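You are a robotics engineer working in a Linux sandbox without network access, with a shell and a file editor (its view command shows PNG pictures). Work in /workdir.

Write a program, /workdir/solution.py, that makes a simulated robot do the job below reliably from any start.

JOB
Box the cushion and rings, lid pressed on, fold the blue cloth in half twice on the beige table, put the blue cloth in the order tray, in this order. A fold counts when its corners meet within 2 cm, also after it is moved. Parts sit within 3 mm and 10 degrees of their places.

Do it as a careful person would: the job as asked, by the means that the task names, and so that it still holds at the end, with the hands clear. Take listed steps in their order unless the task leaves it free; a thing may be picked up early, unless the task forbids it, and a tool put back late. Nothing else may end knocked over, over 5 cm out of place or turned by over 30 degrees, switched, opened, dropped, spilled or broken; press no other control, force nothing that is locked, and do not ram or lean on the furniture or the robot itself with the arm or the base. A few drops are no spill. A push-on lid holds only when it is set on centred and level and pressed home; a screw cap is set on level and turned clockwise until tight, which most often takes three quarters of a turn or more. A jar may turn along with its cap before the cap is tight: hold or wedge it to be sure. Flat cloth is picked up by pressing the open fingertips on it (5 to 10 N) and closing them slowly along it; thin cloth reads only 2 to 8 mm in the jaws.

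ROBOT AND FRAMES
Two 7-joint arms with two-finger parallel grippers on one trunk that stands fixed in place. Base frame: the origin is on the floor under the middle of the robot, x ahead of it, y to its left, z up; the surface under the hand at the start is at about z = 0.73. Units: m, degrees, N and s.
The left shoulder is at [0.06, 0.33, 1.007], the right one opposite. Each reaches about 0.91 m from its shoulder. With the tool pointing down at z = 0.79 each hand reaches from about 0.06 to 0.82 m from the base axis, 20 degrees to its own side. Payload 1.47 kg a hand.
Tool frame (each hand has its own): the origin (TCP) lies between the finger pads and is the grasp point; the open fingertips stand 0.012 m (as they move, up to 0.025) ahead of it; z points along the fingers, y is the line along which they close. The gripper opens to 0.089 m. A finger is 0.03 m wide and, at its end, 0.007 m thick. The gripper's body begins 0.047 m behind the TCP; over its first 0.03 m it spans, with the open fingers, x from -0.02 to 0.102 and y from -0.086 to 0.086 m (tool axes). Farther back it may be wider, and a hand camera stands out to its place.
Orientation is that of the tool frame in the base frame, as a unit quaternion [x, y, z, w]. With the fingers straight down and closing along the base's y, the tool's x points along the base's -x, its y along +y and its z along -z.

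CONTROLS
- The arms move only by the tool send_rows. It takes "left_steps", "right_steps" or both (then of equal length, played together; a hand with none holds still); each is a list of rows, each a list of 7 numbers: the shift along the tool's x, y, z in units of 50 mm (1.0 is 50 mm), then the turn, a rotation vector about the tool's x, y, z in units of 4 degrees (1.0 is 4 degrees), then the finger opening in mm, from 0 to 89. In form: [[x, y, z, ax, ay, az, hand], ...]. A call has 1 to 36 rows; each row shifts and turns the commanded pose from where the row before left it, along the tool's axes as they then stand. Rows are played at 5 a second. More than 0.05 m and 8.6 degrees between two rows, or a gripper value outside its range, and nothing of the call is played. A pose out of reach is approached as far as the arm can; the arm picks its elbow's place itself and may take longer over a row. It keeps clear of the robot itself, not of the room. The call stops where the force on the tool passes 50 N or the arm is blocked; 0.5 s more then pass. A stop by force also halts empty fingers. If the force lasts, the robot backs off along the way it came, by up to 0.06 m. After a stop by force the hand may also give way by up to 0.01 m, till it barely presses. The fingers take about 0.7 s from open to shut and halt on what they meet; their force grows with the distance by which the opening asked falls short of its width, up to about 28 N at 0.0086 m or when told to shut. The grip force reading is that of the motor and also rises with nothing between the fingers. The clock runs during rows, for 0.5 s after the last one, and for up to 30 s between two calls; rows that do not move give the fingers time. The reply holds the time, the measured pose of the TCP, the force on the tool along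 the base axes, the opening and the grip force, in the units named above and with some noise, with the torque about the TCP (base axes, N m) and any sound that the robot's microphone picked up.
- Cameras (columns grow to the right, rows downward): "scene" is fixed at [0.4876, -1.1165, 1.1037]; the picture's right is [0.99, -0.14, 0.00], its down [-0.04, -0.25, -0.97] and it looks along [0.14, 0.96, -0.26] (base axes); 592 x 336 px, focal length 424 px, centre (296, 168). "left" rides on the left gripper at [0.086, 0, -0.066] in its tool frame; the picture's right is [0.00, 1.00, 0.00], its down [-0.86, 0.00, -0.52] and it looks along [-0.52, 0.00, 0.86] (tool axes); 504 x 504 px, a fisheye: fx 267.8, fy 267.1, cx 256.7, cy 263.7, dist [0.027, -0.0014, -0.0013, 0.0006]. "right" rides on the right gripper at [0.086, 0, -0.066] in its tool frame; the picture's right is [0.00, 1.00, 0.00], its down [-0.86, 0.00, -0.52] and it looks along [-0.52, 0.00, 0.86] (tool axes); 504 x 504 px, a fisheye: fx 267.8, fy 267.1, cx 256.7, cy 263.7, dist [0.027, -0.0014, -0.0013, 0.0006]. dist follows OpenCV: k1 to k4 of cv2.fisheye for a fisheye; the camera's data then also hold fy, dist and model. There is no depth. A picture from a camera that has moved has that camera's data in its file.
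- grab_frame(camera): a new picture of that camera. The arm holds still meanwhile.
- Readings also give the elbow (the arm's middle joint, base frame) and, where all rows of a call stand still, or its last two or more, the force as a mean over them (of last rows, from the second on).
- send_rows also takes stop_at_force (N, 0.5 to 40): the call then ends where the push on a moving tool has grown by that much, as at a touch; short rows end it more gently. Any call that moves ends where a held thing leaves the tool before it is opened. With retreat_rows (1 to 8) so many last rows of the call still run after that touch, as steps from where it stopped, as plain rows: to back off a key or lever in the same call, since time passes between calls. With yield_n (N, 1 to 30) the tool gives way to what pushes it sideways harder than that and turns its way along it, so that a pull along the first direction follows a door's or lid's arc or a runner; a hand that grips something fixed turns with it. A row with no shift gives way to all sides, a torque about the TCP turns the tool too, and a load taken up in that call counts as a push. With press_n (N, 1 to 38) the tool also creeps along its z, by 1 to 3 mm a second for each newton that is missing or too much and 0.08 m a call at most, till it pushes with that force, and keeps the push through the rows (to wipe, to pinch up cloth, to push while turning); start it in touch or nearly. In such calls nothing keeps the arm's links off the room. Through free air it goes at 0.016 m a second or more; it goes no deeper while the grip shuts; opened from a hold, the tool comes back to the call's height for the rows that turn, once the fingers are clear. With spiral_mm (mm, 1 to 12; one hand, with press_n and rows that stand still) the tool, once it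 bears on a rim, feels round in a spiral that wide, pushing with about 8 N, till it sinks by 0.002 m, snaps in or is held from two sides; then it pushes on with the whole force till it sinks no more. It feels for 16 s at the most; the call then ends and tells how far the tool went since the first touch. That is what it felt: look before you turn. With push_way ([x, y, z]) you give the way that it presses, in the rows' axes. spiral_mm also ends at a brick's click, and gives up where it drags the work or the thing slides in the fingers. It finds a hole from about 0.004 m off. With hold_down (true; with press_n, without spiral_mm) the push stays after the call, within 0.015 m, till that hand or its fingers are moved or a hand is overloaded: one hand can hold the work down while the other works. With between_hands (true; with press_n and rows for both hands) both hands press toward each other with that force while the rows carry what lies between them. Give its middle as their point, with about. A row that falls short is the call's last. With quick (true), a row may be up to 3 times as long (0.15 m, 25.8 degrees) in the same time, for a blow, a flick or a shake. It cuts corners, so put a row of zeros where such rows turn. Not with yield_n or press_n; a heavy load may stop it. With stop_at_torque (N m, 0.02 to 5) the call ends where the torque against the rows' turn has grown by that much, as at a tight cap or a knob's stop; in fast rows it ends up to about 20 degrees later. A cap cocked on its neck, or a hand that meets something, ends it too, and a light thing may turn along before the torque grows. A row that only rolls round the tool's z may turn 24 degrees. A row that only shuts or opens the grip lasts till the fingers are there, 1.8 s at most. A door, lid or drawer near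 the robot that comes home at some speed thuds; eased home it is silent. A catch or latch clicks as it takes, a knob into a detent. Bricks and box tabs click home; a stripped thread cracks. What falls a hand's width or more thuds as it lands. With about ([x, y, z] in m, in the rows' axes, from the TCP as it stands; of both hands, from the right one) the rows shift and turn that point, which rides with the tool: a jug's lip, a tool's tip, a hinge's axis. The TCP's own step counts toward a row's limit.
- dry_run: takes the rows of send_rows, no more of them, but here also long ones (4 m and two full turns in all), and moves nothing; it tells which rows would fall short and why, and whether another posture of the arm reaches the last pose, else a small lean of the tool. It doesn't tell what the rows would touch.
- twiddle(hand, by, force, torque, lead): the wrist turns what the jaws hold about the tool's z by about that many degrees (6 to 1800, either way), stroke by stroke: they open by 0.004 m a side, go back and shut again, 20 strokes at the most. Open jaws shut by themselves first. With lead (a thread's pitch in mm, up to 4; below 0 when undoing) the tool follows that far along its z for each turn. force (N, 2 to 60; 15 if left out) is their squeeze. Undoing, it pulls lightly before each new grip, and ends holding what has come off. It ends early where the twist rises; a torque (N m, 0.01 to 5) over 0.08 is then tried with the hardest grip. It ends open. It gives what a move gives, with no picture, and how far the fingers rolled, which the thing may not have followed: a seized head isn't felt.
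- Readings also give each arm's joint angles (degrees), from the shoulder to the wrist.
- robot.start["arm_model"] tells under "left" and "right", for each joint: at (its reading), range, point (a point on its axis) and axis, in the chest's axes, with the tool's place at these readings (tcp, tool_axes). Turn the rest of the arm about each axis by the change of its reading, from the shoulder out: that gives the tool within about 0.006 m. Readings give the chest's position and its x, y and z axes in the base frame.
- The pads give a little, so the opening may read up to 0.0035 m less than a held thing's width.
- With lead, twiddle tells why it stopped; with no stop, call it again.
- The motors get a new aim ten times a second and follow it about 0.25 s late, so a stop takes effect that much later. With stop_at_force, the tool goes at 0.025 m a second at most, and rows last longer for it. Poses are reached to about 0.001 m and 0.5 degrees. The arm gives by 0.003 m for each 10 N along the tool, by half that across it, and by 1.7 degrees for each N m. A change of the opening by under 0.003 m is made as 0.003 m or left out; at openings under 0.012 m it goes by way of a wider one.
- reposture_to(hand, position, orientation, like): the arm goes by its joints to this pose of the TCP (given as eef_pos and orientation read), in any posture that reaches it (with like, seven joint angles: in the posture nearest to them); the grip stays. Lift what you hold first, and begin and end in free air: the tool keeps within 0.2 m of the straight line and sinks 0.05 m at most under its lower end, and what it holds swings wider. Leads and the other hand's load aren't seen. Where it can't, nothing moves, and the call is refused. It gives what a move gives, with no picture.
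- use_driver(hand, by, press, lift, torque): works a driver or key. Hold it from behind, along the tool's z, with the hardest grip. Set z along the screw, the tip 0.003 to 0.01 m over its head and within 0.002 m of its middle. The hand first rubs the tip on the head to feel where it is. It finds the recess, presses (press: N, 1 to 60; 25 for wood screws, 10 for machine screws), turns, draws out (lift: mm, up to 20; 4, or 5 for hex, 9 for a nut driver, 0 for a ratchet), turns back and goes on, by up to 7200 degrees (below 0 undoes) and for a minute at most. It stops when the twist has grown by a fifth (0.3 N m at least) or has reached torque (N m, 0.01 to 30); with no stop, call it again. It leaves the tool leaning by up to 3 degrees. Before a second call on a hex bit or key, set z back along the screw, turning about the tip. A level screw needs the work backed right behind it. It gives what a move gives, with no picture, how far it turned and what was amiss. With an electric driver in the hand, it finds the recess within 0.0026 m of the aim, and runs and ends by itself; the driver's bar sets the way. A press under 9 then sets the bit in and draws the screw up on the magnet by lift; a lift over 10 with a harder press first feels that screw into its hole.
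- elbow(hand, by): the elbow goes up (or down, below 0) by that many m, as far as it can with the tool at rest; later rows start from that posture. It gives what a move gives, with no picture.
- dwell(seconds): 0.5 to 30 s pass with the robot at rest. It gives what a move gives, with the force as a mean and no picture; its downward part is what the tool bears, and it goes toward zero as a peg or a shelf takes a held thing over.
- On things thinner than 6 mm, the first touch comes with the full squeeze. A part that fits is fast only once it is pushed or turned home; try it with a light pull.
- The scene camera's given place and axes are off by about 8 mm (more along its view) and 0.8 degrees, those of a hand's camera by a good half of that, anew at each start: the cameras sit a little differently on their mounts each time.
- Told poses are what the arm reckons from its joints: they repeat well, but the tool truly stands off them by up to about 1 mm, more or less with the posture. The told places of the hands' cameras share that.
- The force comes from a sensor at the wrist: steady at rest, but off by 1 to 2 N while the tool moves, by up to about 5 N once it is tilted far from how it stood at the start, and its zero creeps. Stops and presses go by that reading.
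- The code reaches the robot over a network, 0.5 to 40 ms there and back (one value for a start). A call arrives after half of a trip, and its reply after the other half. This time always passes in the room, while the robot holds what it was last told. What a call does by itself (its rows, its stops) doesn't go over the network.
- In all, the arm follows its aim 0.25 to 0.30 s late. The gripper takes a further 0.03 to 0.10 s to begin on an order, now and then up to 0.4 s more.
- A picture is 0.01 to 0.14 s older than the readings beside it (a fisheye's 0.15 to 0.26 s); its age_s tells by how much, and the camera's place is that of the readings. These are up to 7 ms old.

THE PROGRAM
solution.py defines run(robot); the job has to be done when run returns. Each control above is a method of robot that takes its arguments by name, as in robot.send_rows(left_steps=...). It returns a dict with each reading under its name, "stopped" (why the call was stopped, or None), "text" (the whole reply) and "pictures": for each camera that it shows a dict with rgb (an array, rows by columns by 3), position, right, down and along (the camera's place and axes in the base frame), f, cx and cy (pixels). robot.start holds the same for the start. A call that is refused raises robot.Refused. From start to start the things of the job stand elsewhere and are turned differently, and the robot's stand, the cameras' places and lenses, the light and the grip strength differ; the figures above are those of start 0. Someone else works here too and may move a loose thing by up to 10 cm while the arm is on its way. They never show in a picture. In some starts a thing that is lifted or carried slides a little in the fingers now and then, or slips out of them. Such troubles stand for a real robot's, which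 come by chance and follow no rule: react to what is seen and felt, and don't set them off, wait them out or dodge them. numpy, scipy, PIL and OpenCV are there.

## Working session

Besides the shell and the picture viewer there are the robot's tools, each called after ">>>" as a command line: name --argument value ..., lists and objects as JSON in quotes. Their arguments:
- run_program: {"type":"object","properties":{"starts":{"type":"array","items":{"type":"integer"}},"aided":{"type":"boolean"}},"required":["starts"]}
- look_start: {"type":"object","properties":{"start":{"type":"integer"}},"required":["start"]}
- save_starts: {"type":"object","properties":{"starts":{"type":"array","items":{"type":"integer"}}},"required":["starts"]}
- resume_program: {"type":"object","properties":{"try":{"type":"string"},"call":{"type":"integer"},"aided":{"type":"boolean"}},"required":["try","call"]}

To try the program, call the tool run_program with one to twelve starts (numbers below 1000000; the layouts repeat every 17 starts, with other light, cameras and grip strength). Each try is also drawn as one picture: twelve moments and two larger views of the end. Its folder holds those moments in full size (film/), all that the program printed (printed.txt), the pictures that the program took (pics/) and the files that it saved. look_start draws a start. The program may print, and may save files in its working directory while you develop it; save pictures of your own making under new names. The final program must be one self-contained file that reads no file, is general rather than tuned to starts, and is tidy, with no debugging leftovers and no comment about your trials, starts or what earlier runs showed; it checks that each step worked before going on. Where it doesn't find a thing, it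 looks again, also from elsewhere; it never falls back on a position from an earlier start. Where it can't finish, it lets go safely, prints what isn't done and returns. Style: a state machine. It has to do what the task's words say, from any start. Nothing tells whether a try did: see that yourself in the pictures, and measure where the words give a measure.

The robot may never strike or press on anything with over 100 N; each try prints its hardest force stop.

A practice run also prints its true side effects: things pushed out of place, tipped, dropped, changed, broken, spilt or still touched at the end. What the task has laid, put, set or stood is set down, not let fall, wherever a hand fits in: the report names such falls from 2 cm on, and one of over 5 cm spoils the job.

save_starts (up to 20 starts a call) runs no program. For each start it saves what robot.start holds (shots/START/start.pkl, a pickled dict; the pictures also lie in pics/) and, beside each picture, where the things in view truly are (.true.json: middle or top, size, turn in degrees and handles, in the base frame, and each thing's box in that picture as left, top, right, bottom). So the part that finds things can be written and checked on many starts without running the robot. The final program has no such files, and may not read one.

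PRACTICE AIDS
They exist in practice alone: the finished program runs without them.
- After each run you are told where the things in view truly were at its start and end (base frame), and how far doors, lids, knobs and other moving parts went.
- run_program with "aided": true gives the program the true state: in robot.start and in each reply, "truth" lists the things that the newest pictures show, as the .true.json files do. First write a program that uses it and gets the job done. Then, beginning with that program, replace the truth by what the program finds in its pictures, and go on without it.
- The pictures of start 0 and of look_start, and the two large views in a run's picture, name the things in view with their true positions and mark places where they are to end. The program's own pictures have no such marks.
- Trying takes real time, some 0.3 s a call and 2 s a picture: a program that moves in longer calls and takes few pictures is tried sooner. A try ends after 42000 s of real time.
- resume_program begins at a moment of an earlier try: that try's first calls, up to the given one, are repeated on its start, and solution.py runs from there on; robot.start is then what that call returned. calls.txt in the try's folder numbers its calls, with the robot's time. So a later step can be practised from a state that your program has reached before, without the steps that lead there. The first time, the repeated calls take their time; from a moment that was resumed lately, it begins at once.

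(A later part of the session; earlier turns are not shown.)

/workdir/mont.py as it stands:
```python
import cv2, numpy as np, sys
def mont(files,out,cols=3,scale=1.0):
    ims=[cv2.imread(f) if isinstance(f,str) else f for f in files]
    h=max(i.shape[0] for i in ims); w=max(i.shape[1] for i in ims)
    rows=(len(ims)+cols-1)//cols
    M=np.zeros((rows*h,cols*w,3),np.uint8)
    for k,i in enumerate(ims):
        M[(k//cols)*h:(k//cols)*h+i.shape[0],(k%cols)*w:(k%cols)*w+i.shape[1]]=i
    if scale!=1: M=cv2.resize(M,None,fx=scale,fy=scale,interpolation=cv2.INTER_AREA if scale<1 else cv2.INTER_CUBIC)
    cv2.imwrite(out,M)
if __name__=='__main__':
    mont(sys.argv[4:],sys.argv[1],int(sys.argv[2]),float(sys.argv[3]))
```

```bash
cd /workdir && sed -n 310,385p dev/folding.py; cat dev/outline.py
```

```text
    def faces_out(self, grips):
        """Whether the cloth, held by these corners, has to be trailed away from the robot."""
        left = grips["left"].xy if "left" in grips else self.tips("left")[:2]
        return bool(direction(grips["right"].inward - 90) @ (left - grips["right"].xy) > 0)

    def spread(self, grips):
        """Hangs the cloth by two neighbouring corners and trails it out flat."""
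        outward = self.faces_out(grips)
        inwards = {"left": -135, "right": 135} if outward else {"left": -45, "right": 45}
        self.take_pleats(grips, {hand: nearest_angle(inwards[hand] - grip.inward, 0) for hand, grip in grips.items()})
        self.lay(self.lane + (0.31 if outward else 0.02, 0), 0 if outward else 180, 0.275, inwards)
        self.let_go(["left", "right"])
        self.held_far = outward

    def free_hands(self):
        """Lays down whatever the hands still hold."""
        if self.held:
            self.let_go(list(self.held))

    # ---- states ----

    def find_lane(self):
        """Finds the near end of the free lane between the tray and the board."""
        cell = self.cell
        self.find_tray()
        left, right = cell.tray.corners[:, 1].min(), cell.board.corners[:, 1].max()
        self.lane = np.array([max(cell.table.corner[0] + 0.08, 0.33), min((left + right) / 2, left - 0.18)])
        return "size up"

    def size_up(self):
        """Checks what the last step made of the cloth, and chooses the next."""
        self.outline = self.observe()
        quad = Quad(self.outline)
        if self.folds == 2 and quad.measures(0.157, 0.157, 0.02):
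            return "deliver"
        if self.folds == 1 and quad.measures(0.31, 0.155, 0.025):
            return "second fold"
        if self.folds == 1 and quad.measures(0.155, 0.31, 0.025):
            return "turn strip"
        if self.folds:
            self.folds = 0
            return "draw out"
        leeway = 0.012 + 0.002 * min(self.flips, 3)
        if quad.measures(0.309, 0.309, leeway + 0.001, leeway):
            return "first fold"
        if self.outline.cover > 0.85 and quad.measures(0.305, 0.305, 0.04, 0.06):
            return "turn over" if self.smoothed else "smooth"
        return "turn out" if self.outline.cover > 0.62 and self.outline.hems() else "draw out"

    def draw_out(self):
        """Hangs the cloth by a corner and trails it out along its diagonal."""
        outline, tips = self.outline, self.outline.rim[::3]
        way = heading(SHOULDER["left"] - outline.centre) if self.open_way is None else self.open_way
        grips = (Grip.near(tip, outline.inward(tip), 0.03) for tip in tips[np.argsort(-tips @ direction(way))])
        grip = next((grip for grip in grips
                     if self.level(grip.xy) and np.linalg.norm(grip.xy - SHOULDER["left"]) < 0.74), None)
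        if grip is None:
            raise Trouble("no part of the cloth's rim can be taken")
        self.open_way, self.openings, self.draws = None, 0, self.draws + 1
        self.withdraw({"right": Cell.PARK["right"]})
        self.take_pleats({"left": grip}, {"left": nearest_angle(-40, grip.inward) - grip.inward},
                         (48, 40, 34)[self.draws % 3])
        self.lay(self.lane + (0.01, 0.13), 140, 0.385, {"left": -40})
        return "open"

    def neighbour(self, outline, held):
        """A grip on a corner next to the held one: a clean one, or else the blunt apex of a triangle."""
        corners = [corner for corner in outline.corners
                   if corner.clean and 0.245 < np.linalg.norm(corner.p - held) < 0.31
                   and max(leg.way @ unit(held - corner.p) for leg in corner.legs) > 0.95]
        if corners:
            corner = max(corners, key=lambda corner: min(leg.length for leg in corner.legs))
            return Grip.near(corner.p, corner.inward, 0.028)
        apex = outline.rim[outline.rim[:, 0] > outline.rim[:, 0].max() - 0.008].mean(0)
        if outline.farthest(held)[0] < held[0] + 0.14 < apex[0] and 0.22 < np.linalg.norm(apex - held) < 0.31:


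# --------------------------------------------------------------------------
# The cloth's outline
# --------------------------------------------------------------------------

CLOTH_SIDE = 0.30


def cloth_pixels(view):
    return ((view.blue > 0.21) & (view.green > 0.06) & (view.blue > 0.6 * view.green)).astype(np.float32)


class Leg:
    """The straight stretch of an outline that begins at a vertex."""

    def __init__(self, rim):
        away = np.maximum.accumulate(np.linalg.norm(rim - rim[0], axis=1))
        self.length = 0.05
        for _ in range(4):
            points = rim[(away > 0.008) & (away < max(self.length - 0.008, 0.025))]
            self.origin = points.mean(0)
            self.way = np.linalg.svd(points - self.origin, full_matrices=False)[2][0]
            self.way *= np.sign(self.way @ (self.origin - rim[0]))
            off = np.abs((rim - self.origin) @ [-self.way[1], self.way[0]])
            self.length = away[np.argmax((off > 0.006) & (away > 0.015))]


class Corner:
    """A vertex of the outline, with the straight legs on both its sides."""

    def __init__(self, rim, index):
        rim = np.roll(rim, -index, 0)
        self.p = rim[0]
        self.legs = first, second = Leg(rim), Leg(np.roll(rim[::-1], 1, 0))
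        self.inward = unit(first.way + second.way)
        self.angle = (heading(second.way) - heading(first.way)) % 360
        self.sharp = False
        if 55 < self.angle < 125:
            share = np.linalg.solve(np.stack([first.way, -second.way], 1), second.origin - first.origin)[0]
            meet = first.origin + share * first.way
            away = np.linalg.norm(rim - meet, axis=1)
            self.sharp = away.min() < np.interp(min(first.length, second.length), [0.06, 0.14], [0.009, 0.02])
            if self.sharp:
                self.p = meet if away.min() < 0.009 else rim[np.argmin(away)]

    @property
    def clean(self):
        """Whether it looks like one of the cloth's own corners, lying flat."""
        return self.sharp and abs(self.angle - 90) < 13 and min(leg.length for leg in self.legs) > 0.05


class Outline:
    """The cloth as seen from above. Its rim and its corners run anticlockwise."""

    def __init__(self, view, around):
        grid, z = Grid(around, 0.4, 0.001), TABLE_Z + 0.002
        mask = (grid.warp(view, cloth_pixels(view), z) > 0.5) & (view.table.depth(grid.points(z)) > -0.015)
        mask = ndimage.binary_fill_holes(largest(ndimage.binary_opening(mask, iterations=2)))
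        self.cover = mask.sum() * grid.cell ** 2 / CLOTH_SIDE ** 2
        self.found = self.cover > 0.06
        if not self.found:
            return
        contour = max(cv2.findContours(mask.astype(np.uint8), cv2.RETR_EXTERNAL, cv2.CHAIN_APPROX_NONE)[0], key=len)
        self.rim = grid.to_xy(contour[:, 0])
        self.inside = grid.to_xy(np.argwhere(mask)[::3, ::-1])
        self.centre = self.inside.mean(0)
        vertices = grid.to_xy(cv2.approxPolyDP(contour, 0.004 / grid.cell, True)[:, 0])
        corners = [Corner(self.rim, np.argmin(np.linalg.norm(self.rim - p, axis=1))) for p in vertices]
        self.corners = [corner for corner in corners if corner.angle < 150]

    def inward(self, point, radius=0.045):
        near = self.inside[np.linalg.norm(self.inside - point, axis=1) < radius]
        return unit((near.mean(0) if len(near) else self.centre) - point)

    def farthest(self, point):
        return self.rim[np.argmax(np.linalg.norm(self.rim - point, axis=1))]

    def hems(self):
        """Pairs of clean corners with a straight side of the cloth's length between them."""
        clean = [corner for corner in self.corners if corner.clean]
        return [(a, b) for a in clean for b in clean
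                if abs(np.linalg.norm(b.p - a.p) - CLOTH_SIDE) < 0.035 and a.legs[0].way @ unit(b.p - a.p) > 0.98
                and b.legs[1].way @ unit(a.p - b.p) > 0.98]


class Quad:
    """Four straight sides fitted to an outline, anticlockwise from the near right corner.

    Its flaw is the greatest distance between it and the outline.
    """

    def __init__(self, outline):
        rim = outline.rim
        yaw = nearest_angle(long_side(rim)[3], 0, 90)
        marks = [np.argmax(rim @ direction(yaw + turn)) for turn in (225, 315, 45, 135)]
        normals, offsets = [], []
        for k in range(4):
            side = np.roll(rim, -marks[k], 0)[:max(8, (marks[(k + 1) % 4] - marks[k]) % len(rim))]
            side = side[len(side) // 12:len(side) - len(side) // 12]
            normals.append(np.linalg.svd(side - side.mean(0), full_matrices=False)[2][1])
            offsets.append(normals[-1] @ side.mean(0))
        self.corners = np.array([np.linalg.lstsq([normals[k - 1], normals[k]], [offsets[k - 1], offsets[k]],
                                                 rcond=None)[0] for k in range(4)])
        ends = np.roll(self.corners, -1, 0)
        self.middles, self.sides = (self.corners + ends) / 2, np.linalg.norm(ends - self.corners, axis=1)
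        apart = np.linalg.norm(np.linspace(self.corners, ends, 120).reshape(-1, 1, 2) - rim[::2], axis=2)
        self.flaw = max(apart.min(0).max(), apart.min(1).max())

    def corner(self, k):
        """A corner and its outward heading."""
        return self.corners[k], heading(sum(unit(self.corners[k] - self.corners[(k + step) % 4]) for step in (1, 3)))

    def measures(self, length, width, within, flaw=0.015):
        """Whether it is a rectangle of this size, length along x and width along y."""
        return self.flaw < flaw and np.abs(self.sides - (length, width, length, width)).max() < within


def close_corner(view, guess, outward, z):
    """Where two edges of the cloth meet near a guess, in a view from close by; None if they do not show."""
    cell, axes = 0.0005, np.array([direction(outward - 45), direction(outward + 45)])
    steps = np.arange(-0.09, 0.05, cell)
    points = guess + steps[:, None, None] * axes[0] + steps[None, :, None] * axes[1]
    mask = view.sample(cloth_pixels(view), view.project(np.insert(points, 2, z, axis=2))) > 0.5
    mask = largest(ndimage.binary_opening(mask, iterations=2))
    cells = np.argwhere(mask)
    tip = cells[np.argmax(cells.sum(1))] if len(cells) else np.zeros(2, int)
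    if tip.min() < 0.04 / cell or tip.max() > len(steps) - 4:
        return None
    slopes, offsets = [], []
    for image, end in ((mask, tip[1]), (mask.T, tip[0])):
        along = np.arange(max(0, end - round(0.055 / cell)), end - round(0.008 / cell))
        edge = len(steps) - 0.5 - np.argmax(image[::-1, along], axis=0)
        slope = theilslopes(edge, along)[0]
        offset = np.median(edge - slope * along)
        if abs(slope) > 0.4 or np.median(np.abs(edge - slope * along - offset)) > 0.002 / cell:
            return None
        slopes.append(slope)
        offsets.append(offset)
    return guess + (steps[0] + cell * np.linalg.solve([[1, -slopes[0]], [-slopes[1], 1]], offsets)) @ axes


def mount_from_point(views, sightings, z):
    """The mounting error that makes a camera's sightings of one point agree."""
    pixels = [view.project(at(xy, z)) for view, xy in zip(views, sightings)]
    doubt = spread(4, 4, 4, 0.5, 0.5, 0.5)

    def misses(trial):
        for view in views:
            view.remount(trial * doubt)
        places = np.array([view.on_plane(pixel, z)[:2] for view, pixel in zip(views, pixels)])
        return np.concatenate([(places - places.mean(0)).ravel() / 0.0007, trial])

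    return least_squares(misses, np.zeros(6)).x * doubt
```

```bash
cd /workdir && cat dev/spy.py dev/spyc.py; cat seq.sh; ls runs | tail -30
```

```text
# ---- debugging (development only) ----
import sys, time, pickle, functools
T0=time.time(); SPY={'pics':[]}
NAMES={'box':'ring box','lid':'ring box lid','cushion':'ring cushion','ring':'copper ring'}
def thing(r,name): return [t for t in (r.get('truth') or []) if t['name']==name]
def vs(rig,b):
    if b is None: return 'None'
    T=thing(getattr(rig,'frame',{}),NAMES[b.shape.name]); s=f'{b.shape.name} {b.p.round(4)} yaw {b.yaw:.1f} tilt {b.tilt:.1f} sup {b.support:.2f}'
    if T:
        t=min(T,key=lambda t:np.linalg.norm(t['centre']-b.p)); s+=f" err {((b.p-t['centre'])*1000).round(1)} {(b.yaw-t['yaw']+90)%180-90:.1f} truetilt {t['tilt']}"
    return s
def spy(cls,name,after):
    f=getattr(cls,name)
    @functools.wraps(f)
    def g(self,*a,**k):
        r=f(self,*a,**k); rig=getattr(self,'rig',self); m=after(self,rig,r,*a)
        if m: print(f"{rig.reading['time']:6.1f} {name}",m)
        return r
    setattr(cls,name,g)
def _send(s,rig,r,*a):
    R=rig.reading; x={k:v for k,v in R.items() if 'as much as was asked' not in str(v) and not k.startswith(('left_','right_','chest','left joints','right joints','stops so')) and k not in('time','stopped','text','pictures','truth')}
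    st=R['stopped'] if R['stopped'] and 'as much as was asked' not in R['stopped'] else ''
    return f'{x} {st}' if x or st else None
spy(Rig,'send',_send)
def _pic(s,rig,r,*a):
    SPY['pics'].append((rig.reading['time'],a[0],r,rig.frame.get('truth'),{k:v for k,v in rig.reading.items() if k not in('pictures','truth','text')}))
spy(Rig,'picture',_pic)
spy(Rig,'shut',lambda s,rig,r,h,*a:f"w {rig.width(h)} F {rig.reading[h+'_grasp_force']}")
spy(Boxing,'measure',lambda s,rig,r,*a:vs(rig,r))
spy(Boxing,'see_held',lambda s,rig,r,*a:vs(rig,r)+f" inhand {(rig.pose('right').R.T@(r.p-rig.pose('right').p)*1000).round(1)} was {(a[0].p*1000).round(1)}")
spy(Boxing,'find_box',lambda s,rig,r,*a:vs(rig,s.box))
spy(Boxing,'sink',lambda s,rig,r,*a:f"short {r*1000:.1f} off {((rig.pose('right').p-a[0].p)[:2]*1000).round(1)} stop {rig.stopped}")
spy(Boxing,'enter_by_corner',lambda s,rig,r,*a:f"stop {rig.stopped} F {rig.force('right')}")
spy(Boxing,'empty_pockets',lambda s,rig,r,*a:str(r))
spy(Boxing,'free_place',lambda s,rig,r,*a:str(r))
spy(Boxing,'calibrate',lambda s,rig,r,*a:f'{(s.cell.mounts["right"][:3]*1000).round(1)} {np.degrees(s.cell.mounts["right"][3:]).round(2)}')
TOP={'n':0,'im':None}; SH=[]; LAST={'state':'','ey':0,'order':None}
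mm=lambda v:(np.asarray(v)*1000).round().astype(int).tolist()
def cloth_of(r):
    t=thing(r,'blue cloth'); return t[0] if t else None
def truth(rig):
    if not rig.robot.start.get('truth'): return None
    fr=rig.robot.grab_frame(camera='scene'); TOP['scene']=fr['pictures']['scene']['rgb']; t=cloth_of(fr); return np.array(t['own_corners']) if t else None
def tpx(q): return (int((q[1]-TOP['c'][1])*1000+260),int((q[0]-TOP['c'][0])*1000+240))
def tsave(): cv2.imwrite(f"top{TOP['n']:02d}.png",TOP['im'])
def _obs(s,rig,o,*a):
    _,cam,pic=SPY['pics'][-1][:3]
    v=View(pic,s.cell.mounts[cam],s.cell.table)
    TOP['c']=c=s.lane+(0.16,0) if cam=='right' else s.cell.tray.middle; g=Grid(c,0.26,0.001)
    im=g.warp(v,v.rgb,0.732)[20:500,:,::-1].copy(); TOP['im']=im; TOP['n']+=1
    if not o.found: tsave(); return 'not found'
    t=cloth_of(rig.frame); m=f'top{TOP["n"]} cover {o.cover:.2f}'; Q=Quad(o)
    if t:
        C=np.array(t['own_corners'])
        for i,q in enumerate(C): cv2.circle(im,tpx(q),2,(0,0,255),-1); cv2.putText(im,str(i),(tpx(q)[0]+4,tpx(q)[1]),0,0.6,(0,255,255),2)
        if Q.flaw<0.03: m+=f" true {mm(np.linalg.norm(C-np.roll(C,1,0),axis=1))}"
    if Q.flaw<0.03: m+=f" quad {mm(Q.sides)} flaw {Q.flaw*1000:.0f}"
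    cv2.putText(im,f"{TOP['n']} f{s.folds}",(5,20),0,0.8,(0,255,255),2); tsave()
    return m
spy(Folding,'observe',_obs)
REC=[]
def rec(rig,tag,show=True):
    st=LAST['state']
    if st not in ('first_fold','second_fold','deliver'): return
    C=truth(rig)
    if C is None: return
    if tag=='before' or 'pairs' not in LAST:
        LAST['C0']=C; o=np.argsort(C[:,0])
        if st=='first_fold': LAST['pairs']=list(zip(sorted(o[:2],key=lambda i:C[i,1]),sorted(o[2:],key=lambda i:C[i,1])))
        elif st=='deliver' and not LAST.get('order'): LAST['order']=list(np.argsort(C[:,2]))
        elif st=='second_fold':
            r=sorted(o[:2],key=lambda i:C[i,2]); LAST['order']=[r[0],r[1]]+sorted(o[2:],key=lambda i:(i-r[0])%2)
        if st!='first_fold': LAST['pairs']=[(LAST['order'][0],k) for k in LAST['order'][1:]]
    P=LAST['pairs']; Rz=turn_z(135 if tag in('before','pinched') else 450-LAST.get('yaw',315)) if st=='deliver' else np.eye(3)
    m=' '.join(','.join(map(str,mm(Rz@(C[b]-C[a])))) for a,b in P)
    if st!='deliver': m+=' slid '+' '.join(','.join(map(str,mm((C-LAST['C0'])[a,:2]))) for a in sorted({a for a,b in P}))
    if st!='first_fold' and (tag in('ironed','let_go') or st=='deliver'): m+=f" XY {mm(max(np.linalg.norm((a-b)[:2]) for a in C for b in C))} 3D {mm(max(np.linalg.norm(a-b) for a in C for b in C))}"
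    REC.append(dict(t=rig.reading['time'],state=st,tag=tag,C=C,pairs=P,tips={h:rig.pose(h).p+0.025*rig.pose(h).R[:,2] for h in SHOULDER}))
    if show: print(f"{rig.reading['time']:6.1f}   {st[:6]} {tag:8} {m}")
def _state(n):
    f=getattr(Folding,n)
    def g(self):
        LAST['state']=n; LAST['ey']=0
        try: return f(self)
        finally:
            LAST['state']=''
            if LAST['ey']>self.cell.tray.middle[1]+0.08: print(f"   elbow y up to {LAST['ey']:.3f}")
    setattr(Folding,n,g)
for _n in ('size_up','draw_out','open_out','turn_out','smooth','turn_over','first_fold','turn_strip','second_fold','deliver'):
    if hasattr(Folding,_n): _state(_n)
_snd=Rig.send
def snd(self,rows,**o):
    r=_snd(self,rows,**o); LAST['ey']=max(LAST['ey'],self.reading['left_elbow'][1]); return r
Rig.send=snd
_pinch=Folding.pinch
def pinch(self,places,yaws,*a,**k):
    for h,xy in places.items():
        d=direction(yaws[h]+90)*0.02; cv2.line(TOP['im'],tpx(xy-d),tpx(xy+d),(0,255,0),2); cv2.putText(TOP['im'],h[0],tpx(xy+0.012),0,0.6,(0,255,0),2)
    tsave(); rec(self.rig,'before',LAST['state']=='deliver')
    try:
        _pinch(self,places,yaws,*a,**k); rec(self.rig,'pinched',LAST['state']!='first_fold')
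    finally: print(f"{self.rig.reading['time']:6.1f} pinch",*[f"{h[0]} {self.rig.width(h)*1000:.1f}mm {self.rig.squeeze(h):.0f}N" for h in places],*([] if LAST['state'] in ('first_fold','second_fold','deliver') else [f"{h[0]}@{mm(places[h])} lean {np.degrees(np.linalg.norm(self.rig.pose(h).lean)):.0f} cant {np.degrees(self.rig.pose(h).R[2,1]):.0f}" for h in places]))
Folding.pinch=pinch
_iron=Folding.iron
def iron(self,*a,**k):
    _iron(self,*a,**k); rec(self.rig,'ironed')
Folding.iron=iron
_pat=Folding.pat
def pat(self,*a,**k):
    _pat(self,*a,**k); rec(self.rig,'ironed')
Folding.pat=pat
_sl=Folding.slide
def sl(self,start,yaw,turn,goal):
    def rel(a):
        C=truth(self.rig)
        if C is None: return ''
        P=sorted(((i,j) for i in range(4) for j in range(4) if i!=j and C[i,2]<=C[j,2] and np.linalg.norm(C[i]-C[j])<0.06),key=min)
        return ' '.join(f'{i}{j}:'+','.join(map(str,mm(turn_z(a)@(C[j]-C[i])))) for i,j in P)
    a=rel(turn); _sl(self,start,yaw,turn,goal); print('       slide',a[:50],'->',rel(0)[:50])
Folding.slide=sl
_lo=Folding.lift_off
def lo(self,*a,**k):
    rec(self.rig,'stroked',LAST.get('verbose')); _lo(self,*a,**k)
Folding.lift_off=lo
_dr=Folding.drop
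def dr(self,*a):
    LAST['yaw']=self.rig.pose('left').yaw; rec(self.rig,'landed',False); _dr(self,*a); rec(self.rig,'dropped')
Folding.drop=dr
_lg=Folding.let_go
def lg(self,*a,**k):
    rec(self.rig,'laid'); _lg(self,*a,**k); rec(self.rig,'let_go')
Folding.let_go=lg
_cc=close_corner; CLOSE=[]
def close_corner(view,guess,outward,z):
    r=_cc(view,guess,outward,z); t,h,pic,T,_=SPY['pics'][-1]; c=cloth_of({'truth':T}); C=np.array(c['own_corners']) if c else None
    CLOSE.append(dict(t=t,hand=h,pic=pic,C=C,guess=guess,outward=outward,z=z,r=r,p=view.p,R=view.R,state=LAST['state']))
    if LAST.get('quiet'): return r
    if r is None: print(f'{t:6.1f} sight {h} none')
    elif C is not None: print(f'{t:6.1f} sight {h}',*[','.join(map(str,mm(r-q[:2]))) for q in C[np.argsort(C[:,2])] if np.linalg.norm(r-q[:2])<0.04])
    return r
_cal=Folding.calibrate
def cal(self,*a):
    LAST['quiet']=True
    try: _cal(self,*a); m=self.cell.mounts['left']; print('left mount',(m[:3]*1000).round(1),np.degrees(m[3:]).round(2))
    finally: LAST['quiet']=False
Folding.calibrate=cal
def _lane(s,rig,r,*a):
    cell=s.cell; t=[x for x in thing(rig.frame,'order tray')]; T=cell.tray
    print('CTX',repr((cell.mounts['right'].tolist(),cell.table.colour.tolist(),cell.table.corner.tolist(),(cell.board.middle.tolist(),*(2*cell.board.half).tolist(),cell.board.yaw))))
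    SPY['picsA']=SPY['pics']; SPY['pics']=SPY['pics'][-1:]
    return f"lane {s.lane.round(3)} tray {T.middle.round(3)} {T.half.round(3)} {T.yaw%90:.1f}"+(f" true {t[0].get('top',t[0].get('centre'))} {t[0]['yaw']%90}" if t else '')
spy(Folding,'find_lane',_lane)
_insp=Folding.inspect
def insp(self):
    try:
        LAST['state']='deliver'; rec(self.rig,'final'); LAST['state']=''
        return _insp(self)
    finally: print(f"{self.rig.reading['time']:6.1f} inspect",_obs(self,self.rig,self.outline),f"in tray {self.cell.tray.distance(self.outline.rim).max():.3f}" if self.outline.found else '')
Folding.inspect=insp
def finish():
    print('END',round(time.time()-T0)); pickle.dump(SPY['pics'],open('spy.pkl','wb')); pickle.dump(REC,open('rec.pkl','wb')); pickle.dump(CLOSE,open('close.pkl','wb')); pickle.dump(SPY.get('picsA',[]),open('spya.pkl','wb')); sys.stdout=sys.__stdout__
#!/bin/bash
for d in $(ls -d runs/$1_start* | sort -t t -k3 -n); do echo -n "${d:14}: "; grep -E "^(draw out|open|turn out|smooth|turn over|first fold|turn strip|second fold|deliver|inspect|done|unfold|  trouble)" $d/log.txt | sed -e 's/draw out/D/;s/^open/o/;s/turn out/O/;s/smooth/s/;s/turn over/T/;s/first fold/F1/;s/turn strip/t/;s/second fold/F2/;s/deliver/DL/;s/inspect/i/;s/  trouble: TRUTH.*/X/;s/  trouble:.*/!/' | tr '\n' ' ' ; echo; done
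098_start52
099_start70
099_start71
099_start72
099_start73
099_start74
099_start75
099_start76
099_start77
099_start78
099_start79
099_start80
099_start81
100_start74
101_start74
102_start74
103_start74
104_start37
105_start82
105_start83
105_start84
105_start85
105_start86
105_start87
105_start88
105_start89
105_start90
105_start91
105_start92
105_start93
```

```bash
cd /workdir && ./seq.sh 105; cat dev/qlib.py dev/mlib.py dev/q25.py; cat tr.py tops2.py
```

```text
82: D o o D o D o o o o D o D o o o D o D o o D o D o D o D ! D o D o D o D o D o ! 
83: D o o F1 t F2 DL i ! D o o s T s F1 t F2 DL i done 
84: D o o O ! O F1 t F2 DL i X D o o O ! O D o D o o F1 t F2 X D o D o D o D o D o D o D o ! 
85: D ! D o o s T F1 t F2 X D o D o D o o o s T F1 t F2 DL i X D o D o D o D o D o D o ! 
86: D o o F1 t X D o o O F1 t F2 DL i ! D o D o D ! D o o D o D o D o D o o s T s ! 
87: ! D o o F1 ! s ! T F1 t F2 DL i done 
88: ! D o o s T F1 t F2 ! X D o D o D o o s T F1 t X D o o F1 t X D o D o D o o D o ! 
89: ! ! ! ! ! ! ! ! ! ! ! ! ! ! ! ! 
90: D o o s F1 t F2 DL i X D o o O F1 t F2 X D o D o D o D o D o o D o D o D o o ! 
91: D o o O ! D o o O ! s F1 t X D o D o D o o D o D o D o o s F1 t F2 D o o ! 
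92: D o o ! o O F1 t F2 D o D o D o D ! D o D o D ! D o D ! D ! D ! D ! D ! D ! D ! D ! D ! D ! D ! D ! D ! D ! D ! D ! D ! D ! D ! D ! D ! 
93: D o o s F1 t F2 DL i done 
def scene(F): truth(F.rig); SH.append(cv2.resize(TOP['scene'][60:210,190:362,::-1],(390,340)))
def cam(F,h=None):
    if h: F.rig.picture(h)
    SH.append(cv2.resize(SPY['pics'][-1][2]['rgb'][110:420,80:435,::-1],(390,340)))
def top(F,half=0.195):
    _,h,pic=SPY['pics'][-1][:3]; v=View(pic,F.cell.mounts[h],F.cell.table); g=Grid(F.outline.centre,half,half/195); SH.append(g.warp(v,v.rgb,0.733)[365:25:-1,::-1,::-1].copy()[:340,:390])
def label(t): cv2.putText(SH[-1],str(t),(5,22),0,0.7,(0,255,255),2)
def sheet():
    while len(SH)%4 or not SH: SH.append(np.zeros((340,390,3),np.uint8))
    cv2.imwrite('sheet.png',np.vstack([np.hstack(SH[i:i+4]) for i in range(0,len(SH),4)]))
LAST['quiet']=True
def close(F,pair,z):
    try: F.sight(pair,z)
    except Trouble as e: print(e)
    for c in CLOSE[-len(pair):]:
        im=c['pic']['rgb'][130:400,100:410,::-1]; SH.append(cv2.convertScaleAbs(cv2.resize(im,(390,340)),alpha=150/im.mean())); label(c['hand'])
def handpic(F,h,t):
    F.rig.picture(h); im=SPY['pics'][-1][2]['rgb'][190:460,100:410,::-1]; SH.append(cv2.convertScaleAbs(cv2.resize(im,(390,340)),alpha=130/im.mean())); label(t)
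def tippic(F,h,t,w=200,hh=170):
    F.rig.picture(h); im=SPY['pics'][-1][2]['rgb'][400-hh:400,257-w//2:257+w//2,::-1]
    SH.append(cv2.convertScaleAbs(cv2.resize(im,(390,340),interpolation=cv2.INTER_CUBIC),alpha=140/im.mean())); label(t)
def note(F,h,t):
    rig=F.rig; p=rig.pose(h); w=rig.width(h); M=p.R.T@np.array(rig.reading[h+'_moment']); f=p.R.T@rig.force(h)
    tip=p.p+tip_reach(w)*p.R[:,2]
    print(f"       {t} w{w*1000:.1f} G{rig.squeeze(h):.0f} z{(tip[2]-TABLE_Z)*1000:.1f} cant{np.degrees(np.arcsin(p.R[2,1])):.1f} Fy{f[1]:.1f} Fz{f[2]:.1f} arm{-M[0]/min(f[2],-1)*1000:.0f}")
def stepstroke(F,h,jaws,way,force,thickness):
    rig=F.rig; start,first,poses=rig.pose(h),rig.jaw[h],[]
    for jaw in jaws:
        pose=start.shifted((tip_reach(first/1000)-tip_reach(jaw/1000))*start.R[:,2])
        if way is not None:
            pose=slanted(pose,way,cant(jaw,thickness)-cant(first,thickness)).shifted(abs(jaw-first)/2000*at(direction(way),0))
        poses.append(pose)
    rig.send({h:[[*row[:6],jaw] for row,jaw in zip(rig.rows(h,poses),jaws)]},press_n=force,hold_down=True)
def offs(F,t):
    C=truth(F.rig); o=LAST['order']; d=[','.join(map(str,mm(C[k]-C[o[0]]))) for k in o[1:]]
    print('       '+t,*d,'L1',mm(C[o[0]]-LAST['T0'][o[0]])[:2],'XY',mm(max(np.linalg.norm((a-b)[:2]) for a in C for b in C)),'3D',mm(max(np.linalg.norm(a-b) for a in C for b in C)))
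def strip_corners(F):
    T=truth(F.rig); o=np.argsort(T[:,1]); r=sorted(o[:2],key=lambda i:T[i,2]); LAST['order']=[r[0],r[1]]+sorted(o[2:],key=lambda i:(i-r[0])%2); LAST['T0']=T
    return {'right':T[o[:2],:2].mean(0),'left':T[o[2:],:2].mean(0)}
def run(robot):
    job=restore(robot); F=job.folding; rig=F.rig; F.calibrated=True; F.open_way=225; h='left'
    for k,v in VAR.get('set',{}).items(): setattr(F,k,v)
    LAST['state']='deliver'; LAST['quiet']=False
    try:
        if 'corner' in VAR:
            F.find_tray=lambda:None; F.face_tray=lambda p:np.array(VAR['corner']); F.open_way=90; F.withdraw({h:reaching(h,at(np.array(VAR['corner'])-(0,0.055),TABLE_Z+0.1),280)},jaw=20)
            TOP['im']=np.zeros((480,520,3),np.uint8); TOP['c']=F.lane
        else: F.outline=F.observe()
        for n in ('check_layers','drop','iron','pat'):
            def w(n=n,f=getattr(F,n)):
                def g(*a,**k):
                    tippic(F,h,n,260,220); return f(*a,**k)
                setattr(F,n,g)
            w()
        F.deliver(); tippic(F,h,'end',260,220); del F.find_tray; F.inspect(); top(F,0.12)
    except Trouble as e: print('TROUBLE',e)
    finally: sheet(); finish()
import pickle,glob,sys,numpy as np,cv2
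from mont import mont
ims=[]
for d in sorted(glob.glob(f'runs/{sys.argv[1]}*')):
    try: C=pickle.load(open(d+'/close.pkl','rb'))
    except Exception: continue
    for c in C:
        if c['state'] in sys.argv[2:]:
            im=c['pic']['rgb'][130:430,100:410,::-1].copy(); im=cv2.convertScaleAbs(im,alpha=130/im.mean()); T=c['C']
            cv2.putText(im,d[-2:]+f" {np.linalg.norm((T[:,None]-T[None])[...,:2],axis=2).max()*1000:.0f}",(5,25),0,0.8,(0,255,255),2); ims.append(im)
mont(ims[:16],'v/a.png',4,1.25)
# usage: tops2.py scale cols run... : top pictures of runs in sequence
import sys,glob,cv2,numpy as np
from mont import mont
F=[]
for r in sys.argv[3:]:
    r,_,rng=r.partition(':'); l=sorted(glob.glob(f'runs/{r}/top*.png'))
    if rng: a,b=rng.split('-'); l=l[int(a)-1:int(b)]
    l=[cv2.imread(f) for f in l]; cv2.putText(l[0],r.split('_')[-1],(5,45),0,0.8,(0,255,0),2); F+=l
mont(F,'v/a.png',int(sys.argv[2]),float(sys.argv[1]))
```

```bash
cd /workdir && python3 tops2.py 0.5 7 105_start82:1-28 && echo ok
```

```text
ok
```

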